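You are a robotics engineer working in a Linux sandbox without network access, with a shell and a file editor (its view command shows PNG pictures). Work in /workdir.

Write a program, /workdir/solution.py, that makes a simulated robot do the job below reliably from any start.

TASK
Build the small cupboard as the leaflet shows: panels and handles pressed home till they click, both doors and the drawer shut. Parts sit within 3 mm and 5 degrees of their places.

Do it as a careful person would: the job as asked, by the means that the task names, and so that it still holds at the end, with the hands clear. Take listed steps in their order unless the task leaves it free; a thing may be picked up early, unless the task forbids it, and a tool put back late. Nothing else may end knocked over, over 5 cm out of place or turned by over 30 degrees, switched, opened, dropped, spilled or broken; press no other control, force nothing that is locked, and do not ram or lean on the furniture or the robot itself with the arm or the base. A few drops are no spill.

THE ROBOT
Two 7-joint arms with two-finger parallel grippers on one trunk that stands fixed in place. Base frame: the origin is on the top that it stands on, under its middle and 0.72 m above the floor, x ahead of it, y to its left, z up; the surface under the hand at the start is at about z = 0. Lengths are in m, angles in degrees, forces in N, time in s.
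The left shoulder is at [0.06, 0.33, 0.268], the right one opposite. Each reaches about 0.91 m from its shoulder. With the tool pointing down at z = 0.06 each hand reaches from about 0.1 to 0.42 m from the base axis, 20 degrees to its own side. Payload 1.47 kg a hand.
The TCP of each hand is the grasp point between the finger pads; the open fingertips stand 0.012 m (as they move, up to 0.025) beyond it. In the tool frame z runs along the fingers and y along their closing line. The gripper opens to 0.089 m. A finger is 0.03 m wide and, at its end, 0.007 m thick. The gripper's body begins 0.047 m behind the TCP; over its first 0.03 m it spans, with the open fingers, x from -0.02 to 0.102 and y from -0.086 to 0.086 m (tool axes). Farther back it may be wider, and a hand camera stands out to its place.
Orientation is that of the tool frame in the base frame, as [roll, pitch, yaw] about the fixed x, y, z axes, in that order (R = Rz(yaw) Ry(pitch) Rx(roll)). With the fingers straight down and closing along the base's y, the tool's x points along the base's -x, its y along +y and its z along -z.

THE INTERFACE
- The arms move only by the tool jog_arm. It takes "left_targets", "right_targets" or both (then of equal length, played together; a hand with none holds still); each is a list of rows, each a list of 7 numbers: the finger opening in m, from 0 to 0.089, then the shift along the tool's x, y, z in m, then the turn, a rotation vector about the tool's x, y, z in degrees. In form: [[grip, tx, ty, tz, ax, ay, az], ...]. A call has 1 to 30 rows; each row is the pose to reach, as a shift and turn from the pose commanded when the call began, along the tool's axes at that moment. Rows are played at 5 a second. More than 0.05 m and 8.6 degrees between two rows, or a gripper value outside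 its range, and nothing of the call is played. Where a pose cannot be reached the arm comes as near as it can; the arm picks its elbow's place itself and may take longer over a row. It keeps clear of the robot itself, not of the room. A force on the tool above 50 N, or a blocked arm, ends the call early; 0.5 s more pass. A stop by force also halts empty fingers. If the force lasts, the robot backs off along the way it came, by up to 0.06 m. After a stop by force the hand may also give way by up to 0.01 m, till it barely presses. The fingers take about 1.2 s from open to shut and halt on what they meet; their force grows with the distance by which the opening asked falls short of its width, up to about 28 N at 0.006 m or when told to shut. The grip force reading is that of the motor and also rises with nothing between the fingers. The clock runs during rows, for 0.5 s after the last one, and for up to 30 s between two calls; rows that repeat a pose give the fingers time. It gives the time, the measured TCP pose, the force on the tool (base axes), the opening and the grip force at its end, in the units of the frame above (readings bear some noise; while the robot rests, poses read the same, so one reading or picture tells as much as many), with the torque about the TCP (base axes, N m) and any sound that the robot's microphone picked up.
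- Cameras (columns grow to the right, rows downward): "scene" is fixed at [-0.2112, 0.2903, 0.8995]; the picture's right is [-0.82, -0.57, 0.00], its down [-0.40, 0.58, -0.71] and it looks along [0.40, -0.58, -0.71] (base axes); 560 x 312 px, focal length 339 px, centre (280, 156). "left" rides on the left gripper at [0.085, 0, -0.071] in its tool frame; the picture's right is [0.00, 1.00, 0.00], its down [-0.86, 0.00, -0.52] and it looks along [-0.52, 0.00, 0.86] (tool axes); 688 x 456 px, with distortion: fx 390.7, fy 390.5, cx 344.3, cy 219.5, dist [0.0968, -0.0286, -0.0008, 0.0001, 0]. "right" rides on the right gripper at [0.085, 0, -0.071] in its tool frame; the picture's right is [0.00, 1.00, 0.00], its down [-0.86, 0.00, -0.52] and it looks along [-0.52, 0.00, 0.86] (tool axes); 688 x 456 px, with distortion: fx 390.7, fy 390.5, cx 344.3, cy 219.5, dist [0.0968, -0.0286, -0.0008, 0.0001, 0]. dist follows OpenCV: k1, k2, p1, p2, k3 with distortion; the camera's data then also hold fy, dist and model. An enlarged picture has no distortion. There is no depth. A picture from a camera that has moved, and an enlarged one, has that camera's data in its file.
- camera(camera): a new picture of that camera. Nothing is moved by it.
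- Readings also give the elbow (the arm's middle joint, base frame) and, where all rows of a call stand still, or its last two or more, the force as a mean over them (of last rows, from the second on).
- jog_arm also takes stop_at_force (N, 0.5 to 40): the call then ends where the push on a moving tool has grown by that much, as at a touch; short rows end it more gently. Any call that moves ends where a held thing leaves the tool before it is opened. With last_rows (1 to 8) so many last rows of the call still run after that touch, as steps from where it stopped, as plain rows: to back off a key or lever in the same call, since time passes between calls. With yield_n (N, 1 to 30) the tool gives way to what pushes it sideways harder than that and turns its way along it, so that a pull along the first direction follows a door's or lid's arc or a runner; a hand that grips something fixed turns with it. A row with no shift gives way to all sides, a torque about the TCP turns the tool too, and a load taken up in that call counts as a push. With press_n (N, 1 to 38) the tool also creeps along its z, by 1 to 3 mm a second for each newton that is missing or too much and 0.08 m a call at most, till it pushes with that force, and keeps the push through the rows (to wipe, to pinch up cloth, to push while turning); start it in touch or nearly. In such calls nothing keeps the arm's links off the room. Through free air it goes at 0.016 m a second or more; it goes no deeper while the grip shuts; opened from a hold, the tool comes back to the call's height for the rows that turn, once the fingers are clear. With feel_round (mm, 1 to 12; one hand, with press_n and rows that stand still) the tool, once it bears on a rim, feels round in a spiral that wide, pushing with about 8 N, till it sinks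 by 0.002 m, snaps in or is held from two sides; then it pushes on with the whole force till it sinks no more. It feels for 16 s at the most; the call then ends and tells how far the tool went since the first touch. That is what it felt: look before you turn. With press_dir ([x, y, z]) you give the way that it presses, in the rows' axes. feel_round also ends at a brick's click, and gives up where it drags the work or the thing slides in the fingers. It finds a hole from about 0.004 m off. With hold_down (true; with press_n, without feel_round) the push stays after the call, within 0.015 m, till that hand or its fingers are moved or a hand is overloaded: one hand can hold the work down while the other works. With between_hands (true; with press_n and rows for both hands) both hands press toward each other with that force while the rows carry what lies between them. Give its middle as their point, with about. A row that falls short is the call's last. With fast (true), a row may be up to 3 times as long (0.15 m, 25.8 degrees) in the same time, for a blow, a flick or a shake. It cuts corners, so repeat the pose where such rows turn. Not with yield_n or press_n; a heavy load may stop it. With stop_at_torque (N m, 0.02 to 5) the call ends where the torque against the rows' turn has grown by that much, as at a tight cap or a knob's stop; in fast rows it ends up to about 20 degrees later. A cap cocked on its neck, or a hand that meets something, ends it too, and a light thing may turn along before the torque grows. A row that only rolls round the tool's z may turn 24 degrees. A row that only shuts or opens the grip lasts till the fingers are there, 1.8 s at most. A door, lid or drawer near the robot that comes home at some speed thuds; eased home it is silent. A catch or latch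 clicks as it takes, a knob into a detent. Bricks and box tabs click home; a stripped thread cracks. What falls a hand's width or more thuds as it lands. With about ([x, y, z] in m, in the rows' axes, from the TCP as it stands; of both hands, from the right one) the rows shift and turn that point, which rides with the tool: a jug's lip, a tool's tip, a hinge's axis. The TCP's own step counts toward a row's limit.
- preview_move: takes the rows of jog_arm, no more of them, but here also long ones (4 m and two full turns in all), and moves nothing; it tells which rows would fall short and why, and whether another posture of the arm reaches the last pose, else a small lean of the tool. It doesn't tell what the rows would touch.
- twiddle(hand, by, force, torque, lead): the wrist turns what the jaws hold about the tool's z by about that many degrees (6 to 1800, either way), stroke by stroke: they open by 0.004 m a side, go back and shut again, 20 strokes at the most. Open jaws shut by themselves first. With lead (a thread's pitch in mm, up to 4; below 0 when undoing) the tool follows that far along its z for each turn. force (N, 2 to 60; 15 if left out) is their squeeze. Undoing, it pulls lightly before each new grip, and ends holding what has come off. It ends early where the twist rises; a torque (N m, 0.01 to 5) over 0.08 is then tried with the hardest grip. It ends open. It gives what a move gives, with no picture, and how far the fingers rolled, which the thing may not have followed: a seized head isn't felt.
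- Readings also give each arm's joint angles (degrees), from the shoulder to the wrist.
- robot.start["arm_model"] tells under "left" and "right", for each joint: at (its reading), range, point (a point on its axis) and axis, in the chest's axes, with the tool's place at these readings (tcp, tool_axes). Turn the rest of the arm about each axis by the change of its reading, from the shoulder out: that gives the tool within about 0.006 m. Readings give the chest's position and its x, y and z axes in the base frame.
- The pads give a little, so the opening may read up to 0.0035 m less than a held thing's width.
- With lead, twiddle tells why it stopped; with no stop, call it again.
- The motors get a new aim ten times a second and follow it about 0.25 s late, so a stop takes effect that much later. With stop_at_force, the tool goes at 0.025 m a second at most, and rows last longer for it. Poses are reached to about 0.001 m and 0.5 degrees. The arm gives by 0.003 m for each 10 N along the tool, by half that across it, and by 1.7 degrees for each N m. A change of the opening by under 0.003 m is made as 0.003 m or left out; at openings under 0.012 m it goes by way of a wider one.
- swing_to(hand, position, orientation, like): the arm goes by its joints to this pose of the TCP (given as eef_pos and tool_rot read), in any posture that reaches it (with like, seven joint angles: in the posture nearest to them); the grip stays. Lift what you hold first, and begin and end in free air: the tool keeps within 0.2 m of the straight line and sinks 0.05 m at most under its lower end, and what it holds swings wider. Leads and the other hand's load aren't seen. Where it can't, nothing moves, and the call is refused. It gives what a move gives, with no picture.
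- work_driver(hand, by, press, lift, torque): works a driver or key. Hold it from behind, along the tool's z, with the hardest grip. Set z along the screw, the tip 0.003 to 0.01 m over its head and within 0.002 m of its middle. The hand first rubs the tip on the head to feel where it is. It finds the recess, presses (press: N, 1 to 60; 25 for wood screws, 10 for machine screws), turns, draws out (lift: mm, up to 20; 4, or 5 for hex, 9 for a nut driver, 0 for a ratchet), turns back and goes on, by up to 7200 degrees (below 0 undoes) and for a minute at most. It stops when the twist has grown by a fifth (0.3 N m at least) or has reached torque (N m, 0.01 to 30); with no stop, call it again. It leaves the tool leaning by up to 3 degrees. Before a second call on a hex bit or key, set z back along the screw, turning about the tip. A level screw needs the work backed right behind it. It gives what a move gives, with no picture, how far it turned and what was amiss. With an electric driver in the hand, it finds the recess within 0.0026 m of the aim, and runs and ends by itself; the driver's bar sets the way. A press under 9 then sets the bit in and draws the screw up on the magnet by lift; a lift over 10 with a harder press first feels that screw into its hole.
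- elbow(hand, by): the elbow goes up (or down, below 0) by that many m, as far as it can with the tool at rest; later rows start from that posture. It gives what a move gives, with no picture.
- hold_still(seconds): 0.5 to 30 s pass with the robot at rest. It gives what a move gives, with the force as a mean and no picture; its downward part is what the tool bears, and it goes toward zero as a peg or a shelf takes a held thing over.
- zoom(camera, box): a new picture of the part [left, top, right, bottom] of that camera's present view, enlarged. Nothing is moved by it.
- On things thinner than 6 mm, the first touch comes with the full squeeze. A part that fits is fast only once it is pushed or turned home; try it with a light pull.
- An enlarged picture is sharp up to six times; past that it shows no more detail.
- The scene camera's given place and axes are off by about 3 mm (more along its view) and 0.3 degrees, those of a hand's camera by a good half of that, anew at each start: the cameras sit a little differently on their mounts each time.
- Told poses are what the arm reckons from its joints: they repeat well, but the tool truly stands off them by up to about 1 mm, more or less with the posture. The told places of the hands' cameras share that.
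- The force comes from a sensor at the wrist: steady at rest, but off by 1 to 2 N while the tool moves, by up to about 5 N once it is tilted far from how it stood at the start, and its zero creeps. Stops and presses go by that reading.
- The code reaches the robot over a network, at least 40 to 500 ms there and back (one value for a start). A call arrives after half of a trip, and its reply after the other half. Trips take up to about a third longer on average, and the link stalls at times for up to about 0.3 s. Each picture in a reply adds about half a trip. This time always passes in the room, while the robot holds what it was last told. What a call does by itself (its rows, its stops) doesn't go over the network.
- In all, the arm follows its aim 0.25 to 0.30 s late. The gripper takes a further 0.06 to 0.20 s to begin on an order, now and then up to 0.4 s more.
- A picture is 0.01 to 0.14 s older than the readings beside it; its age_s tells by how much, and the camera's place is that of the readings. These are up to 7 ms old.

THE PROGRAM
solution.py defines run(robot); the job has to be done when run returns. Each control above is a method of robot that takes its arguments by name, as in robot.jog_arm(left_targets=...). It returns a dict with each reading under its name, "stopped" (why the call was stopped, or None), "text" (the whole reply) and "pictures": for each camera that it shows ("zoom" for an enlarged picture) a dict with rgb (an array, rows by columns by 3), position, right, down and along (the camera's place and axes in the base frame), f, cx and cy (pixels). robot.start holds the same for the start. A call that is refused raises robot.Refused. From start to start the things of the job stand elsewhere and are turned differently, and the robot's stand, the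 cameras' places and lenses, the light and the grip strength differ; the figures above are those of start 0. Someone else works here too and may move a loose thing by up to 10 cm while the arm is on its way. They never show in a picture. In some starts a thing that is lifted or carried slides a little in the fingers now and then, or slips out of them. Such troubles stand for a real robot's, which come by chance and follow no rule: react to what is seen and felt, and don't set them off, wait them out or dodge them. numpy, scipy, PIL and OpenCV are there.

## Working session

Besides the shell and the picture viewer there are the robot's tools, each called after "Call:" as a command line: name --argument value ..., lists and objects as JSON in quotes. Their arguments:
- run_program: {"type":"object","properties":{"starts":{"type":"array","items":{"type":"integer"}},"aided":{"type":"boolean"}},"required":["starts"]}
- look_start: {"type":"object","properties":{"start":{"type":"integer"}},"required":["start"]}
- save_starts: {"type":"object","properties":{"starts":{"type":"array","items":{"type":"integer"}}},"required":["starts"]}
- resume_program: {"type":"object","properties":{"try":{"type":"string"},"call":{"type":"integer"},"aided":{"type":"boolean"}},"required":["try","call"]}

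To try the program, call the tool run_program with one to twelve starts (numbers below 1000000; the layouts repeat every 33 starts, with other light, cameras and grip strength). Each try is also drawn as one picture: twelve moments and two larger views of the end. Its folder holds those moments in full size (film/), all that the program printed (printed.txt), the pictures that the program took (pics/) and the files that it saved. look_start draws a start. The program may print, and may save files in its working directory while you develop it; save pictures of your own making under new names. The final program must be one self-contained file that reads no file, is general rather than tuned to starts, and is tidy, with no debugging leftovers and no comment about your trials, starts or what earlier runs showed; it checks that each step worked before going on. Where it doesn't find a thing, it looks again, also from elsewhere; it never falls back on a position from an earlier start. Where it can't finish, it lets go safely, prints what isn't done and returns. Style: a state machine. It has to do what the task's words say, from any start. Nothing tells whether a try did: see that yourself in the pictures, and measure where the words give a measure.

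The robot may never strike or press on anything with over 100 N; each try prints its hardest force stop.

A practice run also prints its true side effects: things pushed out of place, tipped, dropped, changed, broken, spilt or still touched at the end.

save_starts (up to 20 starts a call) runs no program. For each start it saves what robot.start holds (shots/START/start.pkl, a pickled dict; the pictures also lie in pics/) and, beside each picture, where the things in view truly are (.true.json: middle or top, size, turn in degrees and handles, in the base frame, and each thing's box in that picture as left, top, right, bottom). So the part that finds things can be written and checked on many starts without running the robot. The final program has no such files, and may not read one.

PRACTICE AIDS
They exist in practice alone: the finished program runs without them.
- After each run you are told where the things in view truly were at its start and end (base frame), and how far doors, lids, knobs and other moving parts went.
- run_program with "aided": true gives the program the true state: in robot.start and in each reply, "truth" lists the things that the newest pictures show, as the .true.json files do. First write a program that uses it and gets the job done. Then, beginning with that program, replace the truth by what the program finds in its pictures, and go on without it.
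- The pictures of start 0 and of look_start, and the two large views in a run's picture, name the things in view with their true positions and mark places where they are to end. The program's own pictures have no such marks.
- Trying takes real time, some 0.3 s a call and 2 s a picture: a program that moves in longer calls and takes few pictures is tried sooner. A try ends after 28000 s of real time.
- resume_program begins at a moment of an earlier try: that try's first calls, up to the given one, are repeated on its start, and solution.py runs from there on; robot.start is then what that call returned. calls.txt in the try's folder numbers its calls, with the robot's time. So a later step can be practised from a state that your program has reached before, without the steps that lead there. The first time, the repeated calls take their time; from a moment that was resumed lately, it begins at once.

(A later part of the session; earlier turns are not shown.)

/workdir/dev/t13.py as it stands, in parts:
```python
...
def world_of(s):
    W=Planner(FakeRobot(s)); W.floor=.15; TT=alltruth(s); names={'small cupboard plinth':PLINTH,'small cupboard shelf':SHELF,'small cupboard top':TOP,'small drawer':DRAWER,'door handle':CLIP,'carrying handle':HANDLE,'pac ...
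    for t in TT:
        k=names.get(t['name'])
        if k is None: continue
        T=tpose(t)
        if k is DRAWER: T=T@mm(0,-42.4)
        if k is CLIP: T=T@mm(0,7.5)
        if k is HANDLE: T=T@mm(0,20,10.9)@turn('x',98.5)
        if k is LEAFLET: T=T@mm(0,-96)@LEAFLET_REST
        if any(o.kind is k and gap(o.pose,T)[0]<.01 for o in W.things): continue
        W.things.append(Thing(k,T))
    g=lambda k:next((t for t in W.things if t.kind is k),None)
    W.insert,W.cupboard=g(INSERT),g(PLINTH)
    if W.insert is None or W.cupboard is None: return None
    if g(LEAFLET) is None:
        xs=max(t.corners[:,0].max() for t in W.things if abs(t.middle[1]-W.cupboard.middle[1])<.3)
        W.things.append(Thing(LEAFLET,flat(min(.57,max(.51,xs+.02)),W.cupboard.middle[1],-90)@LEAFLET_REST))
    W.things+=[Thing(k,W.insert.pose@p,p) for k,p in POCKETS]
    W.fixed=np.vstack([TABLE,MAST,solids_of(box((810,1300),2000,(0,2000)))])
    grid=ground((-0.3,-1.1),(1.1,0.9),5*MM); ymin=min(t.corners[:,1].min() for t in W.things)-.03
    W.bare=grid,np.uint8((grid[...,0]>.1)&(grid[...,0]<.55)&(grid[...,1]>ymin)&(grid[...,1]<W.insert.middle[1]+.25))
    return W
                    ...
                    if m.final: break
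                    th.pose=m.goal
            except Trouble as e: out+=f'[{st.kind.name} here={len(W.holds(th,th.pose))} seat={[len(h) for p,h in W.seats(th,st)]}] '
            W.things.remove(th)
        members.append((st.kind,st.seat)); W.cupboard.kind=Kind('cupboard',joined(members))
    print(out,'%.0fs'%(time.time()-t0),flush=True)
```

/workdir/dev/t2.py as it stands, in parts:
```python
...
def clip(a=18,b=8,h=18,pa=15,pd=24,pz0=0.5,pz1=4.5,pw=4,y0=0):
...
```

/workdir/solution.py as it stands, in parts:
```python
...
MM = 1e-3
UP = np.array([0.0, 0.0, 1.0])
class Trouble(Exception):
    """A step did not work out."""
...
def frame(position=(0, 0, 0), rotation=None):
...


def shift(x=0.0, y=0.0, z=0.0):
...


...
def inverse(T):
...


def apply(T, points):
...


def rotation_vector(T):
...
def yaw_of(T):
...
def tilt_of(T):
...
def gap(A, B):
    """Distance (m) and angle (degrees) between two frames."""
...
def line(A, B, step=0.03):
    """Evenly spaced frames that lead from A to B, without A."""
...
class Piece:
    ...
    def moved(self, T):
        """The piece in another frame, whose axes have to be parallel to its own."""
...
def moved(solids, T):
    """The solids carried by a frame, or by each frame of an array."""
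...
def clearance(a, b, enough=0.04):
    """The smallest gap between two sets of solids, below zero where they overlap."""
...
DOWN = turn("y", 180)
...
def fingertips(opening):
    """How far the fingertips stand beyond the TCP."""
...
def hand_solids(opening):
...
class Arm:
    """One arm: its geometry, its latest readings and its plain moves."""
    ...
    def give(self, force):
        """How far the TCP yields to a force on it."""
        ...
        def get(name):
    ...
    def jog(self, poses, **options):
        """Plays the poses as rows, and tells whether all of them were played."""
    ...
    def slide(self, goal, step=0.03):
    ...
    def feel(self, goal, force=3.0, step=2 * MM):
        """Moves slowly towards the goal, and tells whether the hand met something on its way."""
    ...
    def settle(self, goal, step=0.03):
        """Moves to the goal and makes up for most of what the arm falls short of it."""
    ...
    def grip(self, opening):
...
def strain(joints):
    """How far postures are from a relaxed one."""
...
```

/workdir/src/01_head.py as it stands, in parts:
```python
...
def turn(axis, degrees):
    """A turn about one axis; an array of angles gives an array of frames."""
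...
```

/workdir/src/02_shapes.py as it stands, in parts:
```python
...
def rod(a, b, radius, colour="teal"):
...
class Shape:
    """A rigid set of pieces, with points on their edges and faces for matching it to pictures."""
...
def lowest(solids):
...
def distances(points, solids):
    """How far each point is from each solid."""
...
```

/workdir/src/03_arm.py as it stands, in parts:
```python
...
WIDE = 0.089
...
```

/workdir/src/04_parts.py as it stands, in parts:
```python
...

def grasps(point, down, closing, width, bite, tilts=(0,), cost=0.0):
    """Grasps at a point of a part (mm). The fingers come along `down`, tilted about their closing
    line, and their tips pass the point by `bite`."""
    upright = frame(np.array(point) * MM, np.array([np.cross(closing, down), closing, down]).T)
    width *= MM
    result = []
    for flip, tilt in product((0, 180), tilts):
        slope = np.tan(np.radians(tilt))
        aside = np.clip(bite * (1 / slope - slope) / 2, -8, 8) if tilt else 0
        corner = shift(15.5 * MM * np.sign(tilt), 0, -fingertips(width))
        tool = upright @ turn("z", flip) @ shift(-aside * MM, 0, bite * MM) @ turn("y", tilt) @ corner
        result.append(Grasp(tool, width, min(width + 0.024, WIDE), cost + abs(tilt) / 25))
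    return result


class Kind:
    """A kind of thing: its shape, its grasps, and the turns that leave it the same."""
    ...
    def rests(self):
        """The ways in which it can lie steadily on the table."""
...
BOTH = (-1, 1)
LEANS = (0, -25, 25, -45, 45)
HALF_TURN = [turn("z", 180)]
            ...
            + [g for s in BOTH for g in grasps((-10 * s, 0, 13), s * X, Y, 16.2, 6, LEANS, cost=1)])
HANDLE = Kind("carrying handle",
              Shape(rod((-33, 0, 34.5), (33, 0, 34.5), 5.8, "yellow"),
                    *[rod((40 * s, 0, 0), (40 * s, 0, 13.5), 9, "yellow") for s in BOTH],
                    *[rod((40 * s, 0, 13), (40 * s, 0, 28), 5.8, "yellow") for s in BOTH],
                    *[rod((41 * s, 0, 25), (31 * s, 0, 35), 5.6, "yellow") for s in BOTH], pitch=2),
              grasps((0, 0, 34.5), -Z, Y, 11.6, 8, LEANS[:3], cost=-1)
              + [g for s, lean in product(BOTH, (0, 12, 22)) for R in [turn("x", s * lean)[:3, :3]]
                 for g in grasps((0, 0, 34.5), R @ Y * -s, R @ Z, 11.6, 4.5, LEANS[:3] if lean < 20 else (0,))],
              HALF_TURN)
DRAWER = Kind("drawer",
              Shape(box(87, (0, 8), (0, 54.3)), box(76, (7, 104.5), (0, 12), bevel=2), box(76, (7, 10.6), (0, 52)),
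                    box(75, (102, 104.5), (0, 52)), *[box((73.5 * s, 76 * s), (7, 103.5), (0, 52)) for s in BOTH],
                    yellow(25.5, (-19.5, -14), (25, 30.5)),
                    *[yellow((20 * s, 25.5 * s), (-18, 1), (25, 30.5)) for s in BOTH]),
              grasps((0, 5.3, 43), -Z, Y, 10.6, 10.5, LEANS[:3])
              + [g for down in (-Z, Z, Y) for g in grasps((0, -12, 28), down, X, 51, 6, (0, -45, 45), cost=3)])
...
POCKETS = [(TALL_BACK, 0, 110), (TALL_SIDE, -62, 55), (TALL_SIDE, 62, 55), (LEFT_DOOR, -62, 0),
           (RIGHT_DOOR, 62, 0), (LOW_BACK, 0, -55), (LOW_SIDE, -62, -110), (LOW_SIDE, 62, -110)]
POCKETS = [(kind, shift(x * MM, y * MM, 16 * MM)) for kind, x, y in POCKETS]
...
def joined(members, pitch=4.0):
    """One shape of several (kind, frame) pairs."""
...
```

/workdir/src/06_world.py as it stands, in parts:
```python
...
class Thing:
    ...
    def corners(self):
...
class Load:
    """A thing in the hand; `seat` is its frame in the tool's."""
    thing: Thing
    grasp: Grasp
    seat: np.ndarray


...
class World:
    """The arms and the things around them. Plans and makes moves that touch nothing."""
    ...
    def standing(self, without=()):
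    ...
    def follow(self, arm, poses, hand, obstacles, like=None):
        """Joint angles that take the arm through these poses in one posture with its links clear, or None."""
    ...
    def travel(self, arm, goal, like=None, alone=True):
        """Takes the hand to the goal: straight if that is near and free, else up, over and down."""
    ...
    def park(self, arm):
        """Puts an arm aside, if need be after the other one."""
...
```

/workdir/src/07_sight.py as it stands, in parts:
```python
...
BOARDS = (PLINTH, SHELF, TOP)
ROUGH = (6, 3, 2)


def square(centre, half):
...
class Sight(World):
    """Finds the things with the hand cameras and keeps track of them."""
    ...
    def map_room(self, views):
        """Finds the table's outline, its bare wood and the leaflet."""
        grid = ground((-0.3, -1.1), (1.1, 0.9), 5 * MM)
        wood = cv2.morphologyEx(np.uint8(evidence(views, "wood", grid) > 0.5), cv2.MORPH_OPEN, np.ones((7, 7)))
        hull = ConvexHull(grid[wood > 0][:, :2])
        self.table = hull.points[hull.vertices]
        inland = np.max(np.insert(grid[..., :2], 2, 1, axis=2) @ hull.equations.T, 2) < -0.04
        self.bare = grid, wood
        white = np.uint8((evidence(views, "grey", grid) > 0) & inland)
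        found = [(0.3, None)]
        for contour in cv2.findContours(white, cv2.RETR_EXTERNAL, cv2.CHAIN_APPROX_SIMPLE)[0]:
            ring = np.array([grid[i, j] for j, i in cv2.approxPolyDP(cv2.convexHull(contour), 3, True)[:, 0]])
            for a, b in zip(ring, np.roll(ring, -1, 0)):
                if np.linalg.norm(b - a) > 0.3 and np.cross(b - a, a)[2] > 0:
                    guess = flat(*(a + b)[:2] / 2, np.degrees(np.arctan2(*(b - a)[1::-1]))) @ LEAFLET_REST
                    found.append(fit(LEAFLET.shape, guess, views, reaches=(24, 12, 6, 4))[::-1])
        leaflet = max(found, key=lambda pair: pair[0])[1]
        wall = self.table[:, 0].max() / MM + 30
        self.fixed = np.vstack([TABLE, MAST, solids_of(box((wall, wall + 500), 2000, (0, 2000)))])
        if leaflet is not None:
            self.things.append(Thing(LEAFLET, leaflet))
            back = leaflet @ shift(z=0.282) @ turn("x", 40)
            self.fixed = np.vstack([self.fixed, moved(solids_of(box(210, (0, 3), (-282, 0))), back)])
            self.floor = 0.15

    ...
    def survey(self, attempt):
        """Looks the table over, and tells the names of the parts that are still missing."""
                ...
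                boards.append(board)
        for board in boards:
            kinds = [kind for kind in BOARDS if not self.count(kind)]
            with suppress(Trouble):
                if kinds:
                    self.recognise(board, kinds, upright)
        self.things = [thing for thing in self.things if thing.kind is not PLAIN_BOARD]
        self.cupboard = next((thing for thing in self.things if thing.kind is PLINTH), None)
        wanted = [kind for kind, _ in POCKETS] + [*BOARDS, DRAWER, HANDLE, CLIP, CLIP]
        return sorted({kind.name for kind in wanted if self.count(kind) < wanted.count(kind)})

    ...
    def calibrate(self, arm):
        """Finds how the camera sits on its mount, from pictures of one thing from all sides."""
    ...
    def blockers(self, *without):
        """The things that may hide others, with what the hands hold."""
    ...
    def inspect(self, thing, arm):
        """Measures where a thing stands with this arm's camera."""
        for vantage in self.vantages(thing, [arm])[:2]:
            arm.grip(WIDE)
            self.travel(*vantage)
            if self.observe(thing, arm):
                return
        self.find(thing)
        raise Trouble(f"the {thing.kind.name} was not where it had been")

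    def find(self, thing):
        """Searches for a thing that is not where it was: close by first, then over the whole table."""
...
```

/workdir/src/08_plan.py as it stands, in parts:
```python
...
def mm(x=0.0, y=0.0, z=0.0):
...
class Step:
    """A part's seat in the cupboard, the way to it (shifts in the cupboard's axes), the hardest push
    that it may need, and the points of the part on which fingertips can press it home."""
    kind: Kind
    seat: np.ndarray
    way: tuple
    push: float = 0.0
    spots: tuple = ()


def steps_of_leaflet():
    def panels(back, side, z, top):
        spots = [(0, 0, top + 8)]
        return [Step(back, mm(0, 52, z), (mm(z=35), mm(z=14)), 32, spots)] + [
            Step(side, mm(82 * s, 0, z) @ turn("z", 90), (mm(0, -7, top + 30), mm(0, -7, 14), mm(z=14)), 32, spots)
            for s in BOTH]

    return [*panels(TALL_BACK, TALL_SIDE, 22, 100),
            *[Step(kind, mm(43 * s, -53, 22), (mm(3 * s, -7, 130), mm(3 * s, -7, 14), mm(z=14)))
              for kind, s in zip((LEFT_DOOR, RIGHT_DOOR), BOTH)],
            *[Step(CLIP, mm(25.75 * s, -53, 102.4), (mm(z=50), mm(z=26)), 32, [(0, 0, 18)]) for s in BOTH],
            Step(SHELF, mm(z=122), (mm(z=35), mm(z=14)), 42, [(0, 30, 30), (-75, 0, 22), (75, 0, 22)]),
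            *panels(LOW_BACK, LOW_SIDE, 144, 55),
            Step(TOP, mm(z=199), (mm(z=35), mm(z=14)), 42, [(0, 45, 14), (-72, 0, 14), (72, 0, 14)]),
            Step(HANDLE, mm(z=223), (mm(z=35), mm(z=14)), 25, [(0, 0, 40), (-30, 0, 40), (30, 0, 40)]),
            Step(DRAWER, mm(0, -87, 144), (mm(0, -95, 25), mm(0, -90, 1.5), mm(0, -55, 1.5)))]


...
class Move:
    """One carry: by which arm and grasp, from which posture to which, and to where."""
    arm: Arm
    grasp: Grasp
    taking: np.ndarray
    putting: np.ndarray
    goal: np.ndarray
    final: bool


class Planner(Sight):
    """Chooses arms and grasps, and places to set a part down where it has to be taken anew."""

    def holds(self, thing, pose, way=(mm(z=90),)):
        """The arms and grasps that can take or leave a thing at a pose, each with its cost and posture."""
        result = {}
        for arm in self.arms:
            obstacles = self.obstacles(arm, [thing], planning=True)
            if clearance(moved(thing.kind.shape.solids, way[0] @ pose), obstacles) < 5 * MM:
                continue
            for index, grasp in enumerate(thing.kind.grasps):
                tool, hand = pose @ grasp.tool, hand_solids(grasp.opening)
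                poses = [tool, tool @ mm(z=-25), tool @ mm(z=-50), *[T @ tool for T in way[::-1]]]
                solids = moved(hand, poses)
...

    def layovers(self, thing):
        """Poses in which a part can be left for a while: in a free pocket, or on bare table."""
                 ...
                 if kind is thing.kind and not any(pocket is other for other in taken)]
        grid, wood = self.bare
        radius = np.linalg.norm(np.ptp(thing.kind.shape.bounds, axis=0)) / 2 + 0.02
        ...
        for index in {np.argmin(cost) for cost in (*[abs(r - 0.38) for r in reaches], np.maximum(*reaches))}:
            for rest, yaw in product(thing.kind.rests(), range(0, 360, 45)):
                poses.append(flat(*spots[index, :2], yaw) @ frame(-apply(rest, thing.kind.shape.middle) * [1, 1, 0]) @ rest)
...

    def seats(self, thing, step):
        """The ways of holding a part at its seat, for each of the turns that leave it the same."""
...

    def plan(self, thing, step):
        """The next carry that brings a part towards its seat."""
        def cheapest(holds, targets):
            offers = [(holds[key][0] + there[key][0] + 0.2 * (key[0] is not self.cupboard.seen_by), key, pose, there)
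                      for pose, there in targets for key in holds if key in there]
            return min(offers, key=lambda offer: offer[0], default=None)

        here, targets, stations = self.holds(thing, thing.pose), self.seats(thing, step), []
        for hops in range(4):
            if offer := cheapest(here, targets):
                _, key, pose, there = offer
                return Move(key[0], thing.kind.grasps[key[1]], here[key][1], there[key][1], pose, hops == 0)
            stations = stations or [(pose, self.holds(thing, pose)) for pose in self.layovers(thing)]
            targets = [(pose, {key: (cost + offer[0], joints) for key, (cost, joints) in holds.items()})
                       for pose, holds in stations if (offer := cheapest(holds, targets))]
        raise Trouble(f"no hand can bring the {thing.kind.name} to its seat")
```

View /workdir/dev/m.png

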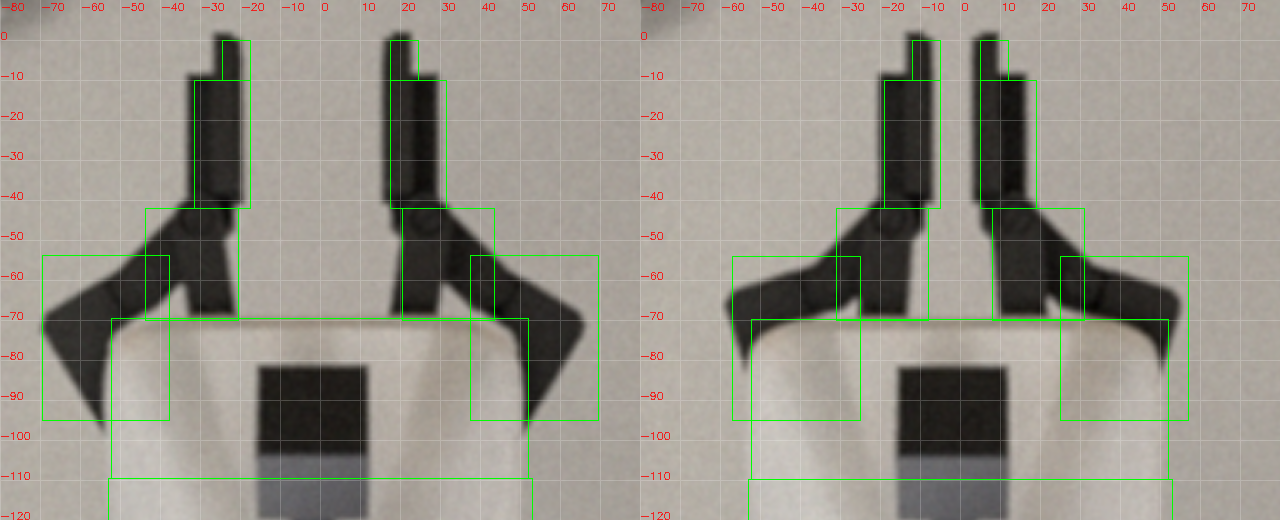

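```bash
cd /workdir
python - <<'E'
s=open('src/04_parts.py').read()
s=s.replace("def grasps(point, down, closing, width, bite, tilts=(0,), cost=0.0):","def grasps(point, down, closing, width, bite, tilts=(0,), cost=0.0, room=24):")
s=s.replace('''line, and their tips pass the point by `bite`."""''','''line and `room` wider than the part, and their tips pass the point by `bite`."""''')
s=s.replace("min(width + 0.024, WIDE)","min(width + room * MM, WIDE)")
a=s.index('HANDLE = Kind('); b=s.index('DRAWER = Kind(')
s=s[:a]+'''HANDLE = Kind("carrying handle",
              Shape(rod((-33, 0, 34.2), (33, 0, 34.2), 6, "yellow"),
                    *[rod((40 * s, 0, 0), (40 * s, 0, 10.5), 9, "yellow") for s in BOTH],
                    *[rod((40 * s, 0, 10), (40 * s, 0, 28), 5.9, "yellow") for s in BOTH],
                    *[rod((41 * s, 0, 25), (31 * s, 0, 35), 5.6, "yellow") for s in BOTH], pitch=2),
              grasps((0, 0, 34.2), -Z, Y, 12, 9, LEANS[:3])
              + [g for s in BOTH for _, down, closing in [turn("x", 7.2 * s)[:3, :3].T]
                 for g in grasps((0, 0, 34.2), s * down, closing, 12, 4.8, LEANS[:3], room=16)],
              HALF_TURN)
'''+s[b:]
s=s.replace("grasps((0, 5.3, 43), -Z, Y, 10.6, 10.5, LEANS[:3])","grasps((0, 5.3, 43), -Z, Y, 10.6, 10.5, LEANS[:3], room=16)")
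open('src/04_parts.py','w').write(s)
s=open('src/08_plan.py').read()
a=s.index("        grid, wood = self.bare"); b=s.index("            for rest, yaw in product(thing.kind.rests()")
s=s[:a]+'''        if thing.kind is HANDLE and self.cupboard.kind.shape.bounds[1, 2] > 0.2:
            poses += [self.cupboard.pose @ turn("z", yaw) @ mm(0, 74 if yaw % 180 else 44, 213) @ twin
                      for yaw in (0, 90, 180, 270) for twin in HANDLE.twins]
        grid, bare = self.bare
        radius = np.linalg.norm(np.ptp(thing.kind.shape.bounds, axis=0)) / 2
        spots = grid[cv2.distanceTransform(np.pad(bare[1:-1, 1:-1], 1), cv2.DIST_L2, 5) * CELL > radius]
        spots = spots[distances(spots, np.vstack([t.solids for t in self.standing([thing])])).min(1) > radius + 0.01]
        reaches = [np.linalg.norm(spots[:, :2] - arm.shoulder[:2], axis=1) for arm in self.arms]
        for index in {np.argmin(cost) for cost in (*[abs(r - 0.38) for r in reaches], np.maximum(*reaches)) if len(cost)}:
'''+s[b:]
s=s.replace("Step(DRAWER, mm(0, -87, 144), (mm(0, -95, 25), mm(0, -90, 1.5), mm(0, -55, 1.5)))","Step(DRAWER, mm(0, -95, 144), (mm(0, -88, 25), mm(0, -80, 1.5)))")
s=s.replace('''    def holds(self, thing, pose, way=(mm(z=90),)):''','''    def holds(self, thing, pose, way=(mm(z=60),)):''')
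open('src/08_plan.py','w').write(s)
s=open('src/07_sight.py').read()
s=s.replace("ROUGH = (6, 3, 2)\n","ROUGH = (6, 3, 2)\nCELL = 10 * MM\n")
s=s.replace("        self.bare = grid, wood\n","        self.bare = grid[::2, ::2], wood[::2, ::2]\n").replace("(1.1, 0.9), 5 * MM)","(1.1, 0.9), CELL / 2)")
s=s.replace('''        wanted = [kind for kind, _ in POCKETS]''','''        grid, bare = self.bare
        for thing in self.things:
            if thing.kind.grasps and thing.pocket is None:
                bare[distances(grid.reshape(-1, 3), thing.solids).min(1).reshape(bare.shape) < 0.03] = 1
        wanted = [kind for kind, _ in POCKETS]''')
open('src/07_sight.py','w').write(s)
s=open('dev/t13.py').read()
s=s.replace("(1.1,0.9),5*MM)","(1.1,0.9),CELL)").replace("turn('x',98.5)","turn('x',97.2)").replace("mm(0,20,10.9)","mm(0,20,10.25)")
open('dev/t13.py','w').write(s)
E
python -c "
exec(open('/workdir/dev/dv.py').read()); print(HANDLE.rests(), len(HANDLE.grasps))"; python dev/t13.py
```

```text
[array([[ 1.,  0., -0.,  0.],
       [ 0.,  1.,  0.,  0.],
       [ 0., -0.,  1., -0.],
       [ 0.,  0.,  0.,  1.]]), array([[ 1.  ,  0.  ,  0.  ,  0.  ],
       [ 0.  , -0.13, -0.99,  0.  ],
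       [ 0.  ,  0.99, -0.13,  0.01],
       [ 0.  ,  0.  ,  0.  ,  1.  ]])] 18
 0 P 0.32,-0.31,137: R R L R R R R R R R R R R>R R  11s
 1 P 0.34,-0.25,34: R L L R R R R R10 R R R R R>R R  9s
2 incomplete
 3 P 0.23,-0.33,163: R R [tall side here=12 seat=[0, 0]] R R10 R R R R R [low side here=11 seat=[0, 0]] R R>R R  11s
4 incomplete
5 incomplete
 6 P 0.42,-0.25,-155: R R R R R R R R10 R R R R R>R R  11s
 7 P 0.28,0.10,173: L L L L L R R L L L10 R R R>R R  7s
8 incomplete
 9 P 0.28,-0.27,14: L R10 R R R R10 R R10 R R R R R>R R  10s
10 P 0.22,-0.19,52: L R10 R L L R R R10 R R10 R R R>R R  8s
11 P 0.38,-0.28,-116: R R R R R R10 R R R R R R R>R R  10s
12 P 0.29,-0.09,177: L L L L L R18 ? ? R R R R R>R R  9s
13 P 0.24,0.10,-164: L L L L L L10 L18 L L L R R R10>R R10  8s
14 incomplete
15 P 0.41,-0.28,-1: R R R R R R10 R R R R R R R>R R  10s
16 P 0.25,-0.29,3: L [tall side here=12 seat=[0, 0]] L R10 R R R R R [low side here=12 seat=[0, 0]] R R R>R R  9s
17 incomplete
18 incomplete
19 incomplete
20 P 0.31,-0.25,-39: L L R L R R R R R R R R R>R R  8s
21 P 0.19,-0.01,-1: R L L L L R ? R R L10 R R L10>L R  8s
22 P 0.45,0.08,91: L L L L L R ? R R10 L10 R R L>L [drawer here=8 seat=[0]]  16s
23 P 0.37,-0.29,57: L R R R R R R R10 R R R R R>R [drawer here=7 seat=[0]]  11s
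24 P 0.17,0.01,18: L L L L L L10>L R L L R R R R>R R  16s
25 P 0.41,0.09,-161: L L L L L R10 R R L L L L L>L R  7s
26 incomplete
27 P 0.30,-0.31,83: L R R R R R R R R R L R R>R R  7s
28 incomplete
29 P 0.28,-0.31,34: L R10 R R R R R R R R R R R>R R  8s
30 P 0.20,0.09,-146: L L L L R ? ? R L L L30>L L L>L [drawer here=9 seat=[0]]  17s
31 P 0.33,0.15,-3: L L L L L L ? L L10 L10 L L L>L L  9s
32 incomplete
```

```bash
cd /workdir
python - <<'E'
s=open('src/08_plan.py').read()
s=s.replace('''    """One carry: by which arm and grasp, from which posture to which, and to where."""
    arm: Arm''','''    """One carry: of what, by which arm and grasp, from which posture to which, and to where."""
    thing: Thing
    arm: Arm''')
s=s.replace('''    def plan(self, thing, step):
        """The next carry that brings a part towards its seat."""
        def cheapest(holds, targets):
            offers = [(holds[key][0] + there[key][0] + 0.2 * (key[0] is not self.cupboard.seen_by), key, pose, there)
                      for pose, there in targets for key in holds if key in there]
            return min(offers, key=lambda offer: offer[0], default=None)

        here, targets, stations = self.holds(thing, thing.pose), self.seats(thing, step), []
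        for hops in range(4):
            if offer := cheapest(here, targets):
                _, key, pose, there = offer
                return Move(key[0], thing.kind.grasps[key[1]], here[key][1], there[key][1], pose, hops == 0)
            stations = stations or [(pose, self.holds(thing, pose)) for pose in self.layovers(thing)]
            targets = [(pose, {key: (cost + offer[0], joints) for key, (cost, joints) in holds.items()})
                       for pose, holds in stations if (offer := cheapest(holds, targets))]
        raise Trouble(f"no hand can bring the {thing.kind.name} to its seat")
''','''    def cheapest(self, thing, holds, targets):
        """The easiest carry from a set of holds to one of the (pose, holds) targets, or None."""
        moves = [Move(thing, arm, thing.kind.grasps[index], joints, there[arm, index][1], pose,
                      cost + there[arm, index][0] + 0.2 * (arm is not self.cupboard.seen_by))
                 for pose, there in targets for (arm, index), (cost, joints) in holds.items() if (arm, index) in there]
        return min(moves, key=lambda move: move.cost, default=None)

    def plan(self, thing, step):
        """The next carry that brings a part towards its seat."""
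        here, targets, stations = self.holds(thing, thing.pose), self.seats(thing, step), []
        if not any(holds for _, holds in targets):
            return self.make_way(thing, step)
        for hops in range(4):
            if move := self.cheapest(thing, here, targets):
                return replace(move, final=hops == 0)
            stations = stations or [(pose, self.holds(thing, pose)) for pose in self.layovers(thing)]
            targets = [(pose, {key: (cost + move.cost, joints) for key, (cost, joints) in holds.items()})
                       for pose, holds in stations if (move := self.cheapest(thing, holds, targets))]
        raise Trouble(f"no hand can bring the {thing.kind.name} to its seat")

    def make_way(self, thing, step):
        """The smallest move of the cupboard after which a hand can get at the seat with ease."""
        cupboard, start = self.cupboard, self.cupboard.pose
        here, obstacles = self.holds(cupboard, start, LOW), self.obstacles(self.left, [cupboard], planning=True)
        grid, bare = self.bare
        changes = product((0, -0.04, 0.04, -0.08, 0.08), (0, -0.04, 0.04, -0.08, 0.08), (0, -25, 25, -55, 55, -90, 90))
        try:
            for x, y, yaw in sorted(changes, key=lambda change: np.hypot(*change[:2]) / 0.04 + abs(change[2]) / 30)[1:]:
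                cupboard.pose = shift(x, y) @ start @ turn("z", yaw)
                way = [mm(z=10) @ T for T in line(start, cupboard.pose, 0.01)]
                if (clearance(moved(cupboard.kind.shape.solids, way), obstacles) > 4 * MM
                        and any(cost < 1.5 for _, holds in self.seats(thing, step) for cost, _ in holds.values())
                        and (move := self.cheapest(cupboard, here, [(cupboard.pose, self.holds(cupboard, cupboard.pose, LOW))]))):
                    return move
        finally:
            cupboard.pose = start
        raise Trouble(f"no hand can get at the seat of the {thing.kind.name}")
''').replace("        grid, bare = self.bare\n        changes","        changes")
s=s.replace("    goal: np.ndarray\n    final: bool\n","    goal: np.ndarray\n    cost: float\n    final: bool = False\n\n\nLOW = (mm(z=8),)\n")
s+='''def assembly(members):
    """The cupboard as far as it is built. It can be lifted by the parts that are snapped into it."""
    holds = [replace(grasp, tool=seat @ grasp.tool) for kind, seat in members
             if kind not in (LEFT_DOOR, RIGHT_DOOR, CLIP, DRAWER) for grasp in kind.grasps if grasp.tool[2, 2] < -0.8]
    return Kind("cupboard", joined(members), holds)


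'''
open('src/08_plan.py','w').write(s)
s=open('dev/t13.py').read()
s=s.replace("th.pose=m.goal","m.thing.pose=m.goal; out+='(cup %s)'%show(m.goal)[:-10] if m.thing is W.cupboard else ''").replace("Kind('cupboard',joined(members))","assembly(members)")
open('dev/t13.py','w').write(s)
E
cat > src/09_build.py <<'E'
# ---------------------------------------------------------------- handling the parts

class Hands(Planner):
    """Takes, puts down and presses."""

    def take(self, move):
        """Looks at the thing from above its grasp, grips it and lifts it clear."""
        thing, arm, grasp = move.thing, move.arm, move.grasp
        arm.grip(grasp.opening)
        for _ in range(2):
            expected = thing.pose
            self.approach(arm, thing, grasp, move.taking)
            if not self.observe(thing, arm):
                self.find(thing)
                raise Trouble(f"the {thing.kind.name} was not where it had been")
            if gap(expected, thing.pose)[0] < 6 * MM:
                break
        tool = thing.pose @ grasp.tool
        above = thing.corners[:, 2].max() + 8 * MM - lowest(moved(arm.hand(), tool))
        near = tool @ shift(z=-np.clip(above / max(-tool[2, 2], 0.5), 0.015, 0.05))
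        arm.settle(near)
        if arm.feel(frame((arm.aim - near)[:3, 3]) @ tool, 4, 4 * MM) and gap(arm.pose, tool)[0] > 2.5 * MM:
            arm.slide(near)
            raise Trouble(f"something is in the way of the fingers at the {thing.kind.name}")
        arm.grip(0)
        if abs(arm.width - grasp.width) > 3 * MM:
            arm.grip(grasp.opening)
            arm.slide(near)
            raise Trouble(f"the fingers missed the {thing.kind.name}")
        off = inverse(arm.pose) @ tool
        seat = shift(off[0, 3], 0, off[2, 3]) @ turn("y", np.degrees(rotation_vector(off)[1])) @ inverse(grasp.tool)
        arm.load = Load(thing, grasp, seat, thing.pose)
        if thing is self.cupboard:
            arm.slide(LOW[0] @ arm.aim, 2 * MM)
        else:
            way = thing.pose[:3, 2] if thing.pocket is not None else UP
            arm.slide(frame(way * 0.035) @ arm.aim, 8 * MM)
        thing.pocket = None

    def approach(self, arm, thing, grasp, joints):
        """Goes to where the camera sees the thing well, backed off from the grasp."""
        tool, hand = thing.pose @ grasp.tool, arm.hand()
        size = np.ptp(apply(inverse(tool), thing.corners)[:, :2], axis=0).min()
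        obstacles = self.obstacles(arm, planning=True)
        for back in (0.085 + 0.7 * size, 0.085, 0.05):
            pose = tool @ shift(z=-back)
            chain = self.follow(arm, [tool, tool @ shift(z=-back / 2), pose], hand, obstacles, joints)
            if chain and clearance(moved(hand, pose), obstacles) > 5 * MM:
                return self.travel(arm, pose, chain[-1])
        raise Trouble(f"the {arm.side} arm cannot get at the {thing.kind.name}")

    def check_grip(self, arm):
        """Measures how the load sits in the fingers now."""
        load = arm.load
        shape, pose = load.thing.kind.shape, arm.pose @ load.seat
        view = self.view(arm, apply(pose, shape.corners))
        found, share = fit(shape, pose, [view], (), (0.3, 0, 0.3, 0, 0.5, 0), arm.pose @ mm(z=12))

    def let_go(self, arm):
        """Opens the fingers and backs off."""
        load, arm.load = arm.load, None
        load.thing.pose, load.thing.seen_by = arm.pose @ load.seat, None
        arm.grip(load.grasp.opening)
        arm.slide(arm.aim @ mm(z=-50), 10 * MM)

    def put_down(self, arm, goal, joints):
        """Sets the load down on the table, in a pocket or on the cupboard."""
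        thing = arm.load.thing
        if thing is self.cupboard:
            arm.slide(LOW[0] @ goal @ inverse(arm.load.seat), 8 * MM)
        else:
            self.travel(arm, mm(z=50) @ goal @ inverse(arm.load.seat), joints)
            self.check_grip(arm)
        tool = goal @ inverse(arm.load.seat)
        arm.settle(mm(z=8) @ tool)
        arm.feel(mm(z=-12) @ arm.aim, 2.5)
        self.let_go(arm)
        thing.pose = shift(*(thing.pose - goal)[:2, 3]) @ goal
        thing.pocket = next((pocket for kind, pocket in POCKETS if kind is thing.kind
                             and gap(self.insert.pose @ pocket, goal)[0] < 0.01), None)

    def press(self, arm, way, most, rest):
        """Pushes ever harder till it clicks, keeps the push straight, and eases it again. `rest` is what
        the force read before the touch."""
        start = arm.pose
        for force in np.linspace(most / 5, most, 5):
            if "snap" in arm.heard or gap(arm.pose, start)[0] > 12 * MM:
                break
            missing = -way * force - (arm.force - rest)
            arm.slide(frame(-arm.give((missing + way * (missing @ way)) / 2)) @ arm.aim, MM)
        arm.slide(frame(arm.give(arm.force - rest)) @ arm.aim)
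        return "snap" in arm.heard

    def poke(self, tools, way, most, run=8 * MM):
        """Presses with shut fingers from the best of these poses, and tells whether it clicked."""
        hand, offers = hand_solids(0), []
        for arm, tool in product(self.arms, tools):
            obstacles, poses = self.obstacles(arm, planning=True), [frame(-way * d) @ tool for d in (0.012, 0.004, -run)]
            if clearance(moved(hand, poses[:2]), obstacles) > MM and (chain := self.follow(arm, poses, hand, obstacles)):
                effort = strain(chain[0]) + np.abs(chain[0] - arm.joints).max() / 200 + (arm is not self.cupboard.seen_by)
                offers.append((effort, arm, poses, chain[0]))
        if not offers:
            raise Trouble("no hand can get there to press")
        _, arm, (start, _, end), joints = min(offers, key=lambda offer: offer[0])
        arm.grip(0)
        self.travel(arm, start, joints)
        arm.settle(start)
        rest, arm.heard = arm.force, []
        clicked = (arm.feel(end, 4) and self.press(arm, way, most, rest)) or "snap" in arm.heard
        arm.slide(frame(-way * 0.012) @ arm.aim)
        return clicked


def fingertip(point, yaws, leans=(0,)):
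    """Poses in which the shut fingers point down at a frame's origin."""
    return [point @ turn("z", yaw) @ DOWN @ turn("x", lean) @ shift(z=-fingertips(0)) for yaw in yaws for lean in leans]


# ---------------------------------------------------------------- the state machine

class Builder(Hands):
    """Each state is a method that does its part of the work and gives the next state."""

    def __init__(self, robot):
        super().__init__(robot)
        self.steps = steps_of_leaflet()
        self.members = [(PLINTH, np.eye(4))]
        self.move = None
        self.troubles = 0

    def run(self):
        state = self.look_around
        while state:
            try:
                state = state()
            except Trouble as trouble:
                print(f"Trouble: {trouble}.")
                self.troubles += 1
                state = self.recover if self.troubles < 8 else None

    @property
    def step(self):
        return self.steps[0]

    def look_around(self):
        for attempt in range(3):
            if not (missing := self.survey(attempt)):
                return self.choose
        print("Not found:", ", ".join(missing))
        return None

    def choose(self):
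        if not self.steps:
            return self.finish
        things = [thing for thing in self.things if thing.kind is self.step.kind]
        seat = (self.cupboard.pose @ self.step.seat)[:3, 3]
        thing = min(things, key=lambda t: (not t.lost, t.pocket is not None, np.linalg.norm(t.middle - seat)))
        if thing.lost:
            self.find(thing)
        self.move = self.plan(thing, self.step)
        return self.measure

    def measure(self):
        arm = self.move.arm
        self.calibrate(arm)
        if self.move.final and self.cupboard.seen_by is not arm:
            self.inspect(self.cupboard, arm)
        return self.fetch

    def fetch(self):
        move = self.move
        self.twin = inverse(self.cupboard.pose @ self.step.seat) @ move.goal
        self.twin = min(move.thing.kind.twins, key=lambda twin: gap(twin, self.twin)[1])
        self.take(move)
        self.check_grip(move.arm)
        return self.bring if move.final else self.lay_over

    def lay_over(self):
        self.put_down(self.move.arm, self.move.goal, self.move.putting)
        return self.choose

    def tool_at(self, offset, base=None):
        """The tool's pose that holds the part at its seat, moved by `offset` in the cupboard's axes."""
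        base = self.cupboard.pose if base is None else base
        return base @ offset @ self.step.seat @ self.twin @ inverse(self.move.arm.load.seat)

    def height(self):
        """How far the part in the hand stands above its seat."""
        arm = self.move.arm
        return (inverse(self.cupboard.pose @ self.step.seat) @ arm.pose @ arm.load.seat)[2, 3]

    def bring(self):
        arm = self.move.arm
        self.travel(arm, self.tool_at(self.step.way[0]), self.move.putting)
        self.check_grip(arm)
        for offset in self.step.way[1:]:
            arm.slide(self.tool_at(offset), 0.02)
        self.observe(self.cupboard, arm)
        return {CLIP: self.fit_clip, DRAWER: self.slide_drawer}.get(self.step.kind, self.insert_part)

    def insert_part(self):
        arm, step = self.move.arm, self.step
        for x, y in ((0, 0), (1.5, 0), (-1.5, 0), (0, 1.5), (0, -1.5)):
            arm.settle(self.tool_at(mm(x, y, 12)))
            rest, arm.heard = arm.force, []
            arm.feel(mm(z=-16) @ arm.aim, 4)
            if self.height() < 4 * MM:
                self.clicked = step.push and self.press(arm, -UP, step.push, rest)
                self.let_go(arm)
                return self.press_home
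        raise Trouble(f"the {step.kind.name} does not go into its seat")

    def measure_member(self, index, view, freedom, axes):
        kind, seat = self.members[index]
        others = [(k.shape, self.cupboard.pose @ T) for i, (k, T) in enumerate(self.members) if i != index]
        pose = self.cupboard.pose @ seat
        return fit(kind.shape, pose, [view], others + self.blockers(self.cupboard), freedom, pose @ axes)

    def fit_clip(self):
        arm, step = self.move.arm, self.step
        side = np.sign(step.seat[0, 3])
        index = [kind for kind, _ in self.members].index(RIGHT_DOOR if side > 0 else LEFT_DOOR)
        kind, seat = self.members[index]
        view = self.view(arm, apply(self.cupboard.pose @ seat, kind.shape.corners))
        door, share = self.measure_member(index, view, (0.1, 0.05, 0, 0.2, 0, 0.5), mm(37 * side))
        base = door @ inverse(seat)
        pivot = step.seat @ mm(18 * side, 0, 13)

        def tipped(x, z, angle):
            return self.tool_at(mm(x * side, 0, z) @ pivot @ turn("y", angle * side) @ inverse(pivot), base)

        arm.settle(tipped(-2, 22, 8))
        rest, arm.heard = arm.force, []
        if arm.feel(tipped(-2, 2.5, 8), 3):
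            raise Trouble("the door handle does not slip over its door")
        arm.jog([tipped(*row) for row in ((-1, 2.5, 8), (0.3, 2.5, 8), (1.5, 2.5, 8), (1.5, 2.5, 6), (1.5, 2.5, 4),
                                          (1, 2.5, 2), (0.5, 2.5, 0), (0, 2.5, 0), (0, 2.5, 0))], stop_at_force=8)
        arm.feel(tipped(0, -2, 0), 4)
        if self.height() > 3.5 * MM:
            raise Trouble("the door handle does not go into its notch")
        self.clicked = self.press(arm, -UP, step.push, rest)
        self.let_go(arm)
        return self.press_home

    def slide_drawer(self):
        arm = self.move.arm
        arm.settle(self.tool_at(self.step.way[-1]))
        if arm.feel(self.tool_at(mm(z=1)), 6, 5 * MM):
            raise Trouble("the drawer does not go in")
        self.let_go(arm)
        thing = self.move.thing
        pull = self.cupboard.pose @ self.step.seat @ mm(0, -19.5 - 15.5, 18)
        self.poke(fingertip(pull, (90, -90)), self.cupboard.pose[:3, 1], 12, 45 * MM)
        self.step.seat = mm(0, -57.5, 144)
        self.clicked = True
        return self.check

    def press_home(self):
        step = self.step
        self.move.thing.pose = self.cupboard.pose @ step.seat
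        for spot in step.spots:
            if not self.clicked:
                self.clicked = self.poke(fingertip(self.move.thing.pose @ mm(*spot), (0, 90, 180, 270)), -UP, step.push)
        return self.check

    def check(self):
        self.things.remove(self.move.thing)
        self.members.append((self.step.kind, self.step.seat))
        self.cupboard.kind = assembly(self.members)
        print(f"The {self.step.kind.name} is in.", self.clicked)
        self.steps.pop(0)
        self.troubles = 0
        self.inspect(self.cupboard, self.move.arm)
        return self.choose

    def recover(self):
        for arm in self.arms:
            if arm.load:
                arm.slide(mm(z=30) @ arm.aim)
                self.put_down(arm, arm.load.origin, self.move.taking)
        return self.choose

    def finish(self):
        for arm in self.arms:
            self.park(arm)


def run(robot):
    Builder(robot).run()
E
python - <<'E'
s=open('/workdir/src/06_world.py').read()
s=s.replace('''    """A thing in the hand; `seat` is its frame in the tool's."""''','''    """A thing in the hand; `seat` is its frame in the tool's, `origin` where it was taken from."""''').replace("    seat: np.ndarray\n","    seat: np.ndarray\n    origin: np.ndarray\n")
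open('/workdir/src/06_world.py','w').write(s)
E
cat > dev/hooks.py <<'E'


# ======== dev hooks
import pickle, time, sys, traceback
np.set_printoptions(precision=1,suppress=True,linewidth=200)
LOG=[]; CLOCK=[0]; TRUTH=[None]; VERB=[1]
def show(T): return '%.1f %.1f %.1f y%.1f t%.1f'%(*(T[:3,3]*1000),yaw_of(T),tilt_of(T))
def d6(T): return '%s %s'%(T[:3,3]*1000,np.degrees(rotation_vector(T)))
class Spy:
    def __init__(s,r): s.r=r; s.start=r.start; s.Refused=r.Refused; s.n=0
    def __getattr__(s,name):
        def f(**k):
            try: x=getattr(s.r,name)(**k)
            except s.r.Refused as e: print('   REFUSED',name,str(e)[:200]); raise
            s.n+=1; CLOCK[0]=x.get('clock',CLOCK[0]); CLOCK[1:]=[s.n]
            if x.get('truth'): TRUTH[0]=x['truth']
            return x
        return f
_call=Arm._call
def call(s,control,**k):
    try: _call(s,control,**k)
    finally:
        who=[f.name for f in traceback.extract_stack() if f.name in('press','feel','insert_part','fit_clip','slide_drawer','poke','put_down')]
        if who or s.stopped or s.heard and s.heard is not getattr(s,'_h',None):
            print('   #%d %s %s z%.1f off%s F%s w%.1f %s %s'%(CLOCK[1],s.side[0],who[-1] if who else control,s.pose[2,3]*1000,(s.pose-s.aim)[:3,3]*1000,s.force,s.width*1000,(s.stopped or '')[:60],s.heard or '')); s._h=s.heard if s.heard else None
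        elif gap(s.pose,s.aim)[0]>.003 and control=='jog_arm' and 0: print('   short',d6(inverse(s.aim)@s.pose))
Arm._call=call
_view=World.view
def view(s,arm,points=None):
    v=_view(s,arm,points); v.n=len(LOG); who=[f.name for f in traceback.extract_stack()][-3:-1]
    LOG.append(dict(n=v.n,call=CLOCK[1],who=who,side=arm.side,pose=arm.pose,width=arm.width,png=cv2.imencode('.png',v.rgb)[1],told=v.told,f=v.focal,centre=v.centre,blind=cv2.imencode('.png',np.uint8(v.blind))[1],lens=(arm.lens.mount.copy(),arm.lens.balance),truth=TRUTH[0],
        load=arm.load and (arm.load.thing.kind.name,arm.load.seat),things=[(t.kind.name,t.pose) for t in s.standing()],members=[(k.name,T) for k,T in s.members],fits=[]))
    return v
World.view=view
_fit=fit
def fit(shape,pose,views,*a,**k):
    T,q=_fit(shape,pose,views,*a,**k); who=traceback.extract_stack()[-2].name
    if who=='<listcomp>': who=traceback.extract_stack()[-3].name
    if who not in('candidates','map_room'):
        LOG[views[-1].n]['fits'].append((T,q,pose))
        if who=='check_grip':
            tool=LOG[views[-1].n]['pose']; print('  v%d grip %s q%.2f'%(views[-1].n,d6(inverse(tool)@T@inverse(pose)@tool),q))
        elif who!='observe': print('  v%d %s %s q%.2f'%(views[-1].n,who,d6(inverse(pose)@T),q),views[0].lens.mount*1000 if k.get('calibrate') else '')
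    return T,q
_observe=Sight.observe
def observe(s,thing,arm):
    old=thing.pose; r=_observe(s,thing,arm); T,q,_=max(LOG[-1]['fits'],key=lambda f:f[1])
    print('  v%d observe %s %s q%.2f %s'%(len(LOG)-1,thing.kind.name,d6(inverse(old)@T),q,'' if r else 'NOT SEEN')); return r
Sight.observe=observe
_cand=Sight.candidates
def candidates(s,kinds,views,*a,**k):
    r=_cand(s,kinds,views,*a,**k); print('  v%d cand'%views[-1].n,' | '.join('%.2f %s %.0f,%.0f,%.0f'%(m,t.kind.name[:6],*t.pose[:2,3]*1000,yaw_of(t.pose))+('t%.0f'%tilt_of(t.pose) if tilt_of(t.pose)>1 else '') for m,t in r[:5])); return r
Sight.candidates=candidates
_plan=Planner.plan
def plan(s,thing,step):
    m=_plan(s,thing,step); print('#%d t%.0f PLAN %s %s g%d cost %.1f final %s q %s -> %s'%(CLOCK[1],CLOCK[0],m.thing.kind.name,m.arm.side,[g is m.grasp for g in m.thing.kind.grasps].index(True),m.cost,m.final,np.int32(m.taking),np.int32(m.putting))); return m
Planner.plan=plan
_height=Builder.height
def height(s): h=_height(s); print('   height %.1f'%(h*1000)); return h
Builder.height=height
_run=run
def run(robot):
    t=time.time(); c=time.process_time()
    try: _run(Spy(robot))
    except Exception: traceback.print_exc(file=sys.stdout)
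    finally:
        pickle.dump(LOG,open('log.pkl','wb')); print('END calls',CLOCK[1],'clock %.0f real %.0f cpu %.0f views %d'%(CLOCK[0],time.time()-t,time.process_time()-c,len(LOG)))
E
cat > dev/mk.sh <<'E'
#!/bin/bash
# mk.sh [extra dev files] : dev build ; mk.sh final : clean build
cd /workdir
if [ "$1" = final ]; then cat src/0*.py > solution.py; else cat src/0*.py dev/hooks.py "$@" > solution.py; fi
python -m py_compile solution.py && rm -rf __pycache__ && wc -l solution.py
E
chmod +x dev/mk.sh; dev/mk.sh; python dev/t13.py 3 16 22 23 30
```

```text
1735 solution.py
 3 P 0.23,-0.33,163: R R R>(cup 232.00 -327.00 0.00 yaw 138.00)R10 R L R R R R R R10 R R>R R  11s
16 P 0.25,-0.29,3: L L>(cup 253.00 -286.00 0.00 yaw -22.00)R10 R R10 R R10 R R R R R R R>R R  7s
22 P 0.45,0.08,91: L L L L L R ? R R10 L10 R R L>L L>(cup 409.00 76.00 0.00 yaw 91.00)R  7s
23 P 0.37,-0.29,57: L R R R R R R R10 R R R R R>R R>(cup 372.00 -290.00 0.00 yaw 32.00)R  7s
30 P 0.20,0.09,-146: L L L L R ? ? R L L L30>L L L>L L>(cup 203.00 89.00 0.00 yaw -171.00)L10  8s
```

Call:
run_program --starts '[40]' --aided true

```text
start 40: the program ran to its end; ended at 168 s after 76 calls; force stops 0; side effects: none; picture: runs/016_start40/film.png
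truly, at the start (base frame, m): small cupboard plinth middle [0.279, 0.104, 0.014], turned 173.0 degrees; left small pink door middle [0.371, 0.396, 0.065], turned -97.0 degrees; right small pink door middle [0.357, 0.273, 0.065], turned -97.0 degrees; small drawer middle [0.586, -0.331, 0.027], turned 84.0 degrees; tall back panel middle [0.473, 0.322, 0.066], turned -97.0 degrees; tall side panel middle [0.426, 0.39, 0.066], turned 173.0 degrees; tall side panel middle [0.411, 0.266, 0.066], turned 173.0 degrees; door handle middle [0.467, -0.264, 0.009], turned -69.0 degrees; door handle middle [0.371, -0.429, 0.009], turned -155.0 degrees; small cupboard shelf middle [0.174, -0.118, 0.015], turned 175.0 degrees; low back panel middle [0.309, 0.341, 0.044], turned -97.0 degrees; low side panel middle [0.262, 0.409, 0.044], turned 173.0 degrees; low side panel middle [0.247, 0.286, 0.044], turned 173.0 degrees; small cupboard top middle [0.392, -0.09, 0.016], turned -15.0 degrees; carrying handle middle [0.197, -0.338, 0.008], turned 115.0 degrees; packing insert middle [0.364, 0.334, 0.014], turned -97.0 degrees
truly, at the end (base frame, m): small cupboard plinth middle [0.279, 0.104, 0.014], turned 173.0 degrees; left small pink door middle [0.371, 0.396, 0.065], turned -97.0 degrees; right small pink door middle [0.357, 0.273, 0.065], turned -97.0 degrees; small drawer middle [0.586, -0.331, 0.027], turned 84.0 degrees; tall back panel middle [0.473, 0.322, 0.066], turned -97.0 degrees; tall side panel middle [0.426, 0.39, 0.066], turned 173.0 degrees; tall side panel middle [0.411, 0.266, 0.066], turned 173.0 degrees; door handle middle [0.467, -0.264, 0.009], turned -69.0 degrees; door handle middle [0.371, -0.429, 0.009], turned -155.0 degrees; small cupboard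 shelf middle [0.174, -0.118, 0.015], turned 175.0 degrees; low back panel middle [0.309, 0.341, 0.044], turned -97.0 degrees; low side panel middle [0.262, 0.409, 0.044], turned 173.0 degrees; low side panel middle [0.247, 0.286, 0.044], turned 173.0 degrees; small cupboard top middle [0.392, -0.09, 0.016], turned -15.0 degrees; carrying handle middle [0.197, -0.338, 0.008], turned 115.0 degrees; folded green t-shirt middle [0.317, 0.794, 0.034], turned -89.0 degrees
  v4 cand 0.74 rack 365,337,-97 | 0.38 rack 365,338,83
  v4 cand 0.56 drawer 630,-335,84 | 0.26 drawer 527,-325,-96 | 0.23 drawer 367,-131,-15 | 0.20 drawer 394,-31,165
  v4 cand 0.93 carryi 178,-349,114t97 | 0.74 carryi 179,-349,-140t97 | 0.49 carryi 213,-311,114 | 0.49 carryi 213,-311,-66 | 0.30 carryi 175,-364,39t97
  v4 cand 0.72 door h 475,-262,-67 | 0.62 door h 376,-438,-155 | 0.52 door h 465,-259,24 | 0.48 door h 470,-274,-165 | 0.47 door h 366,-434,115
  v4 cand 0.82 board 172,-119,175 | 0.82 board 172,-119,-5 | 0.79 board 279,108,-7 | 0.79 board 279,108,173 | 0.71 board 392,-92,165
  v5 cand 0.80 top 171,-118,-5 | 0.71 shelf 172,-115,175 | 0.54 shelf 172,-115,-5 | 0.46 top 171,-118,175 | 0.44 plinth 172,-119,175
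  v6 cand 0.77 plinth 275,106,173 | 0.56 plinth 275,107,-7 | 0.47 shelf 275,106,174 | 0.45 shelf 276,107,-7
  v7 cand 0.30 shelf 388,-80,-15 | 0.28 shelf 388,-80,165
  v8 cand 0.20 shelf 284,795,-89 | 0.20 shelf 284,795,91
  v13 cand 0.70 board 393,-89,165 | 0.70 board 393,-89,-15 | 0.42 board 305,777,171 | 0.42 board 305,777,-9 | 0.34 board 395,-88,30
  v14 cand 0.33 shelf 393,-81,-15 | 0.31 shelf 393,-81,165
  v19 cand 0.70 board 392,-86,165 | 0.70 board 392,-86,-15 | 0.61 board 309,826,4 | 0.61 board 309,826,-176 | 0.52 board 335,793,89
  v20 cand 0.30 shelf 388,-80,-15 | 0.28 shelf 388,-80,165
  v21 cand 0.24 shelf 286,789,-91 | 0.23 shelf 286,789,89
Not found: shelf
END calls 76 clock 168 real 270 cpu 40 views 22
```

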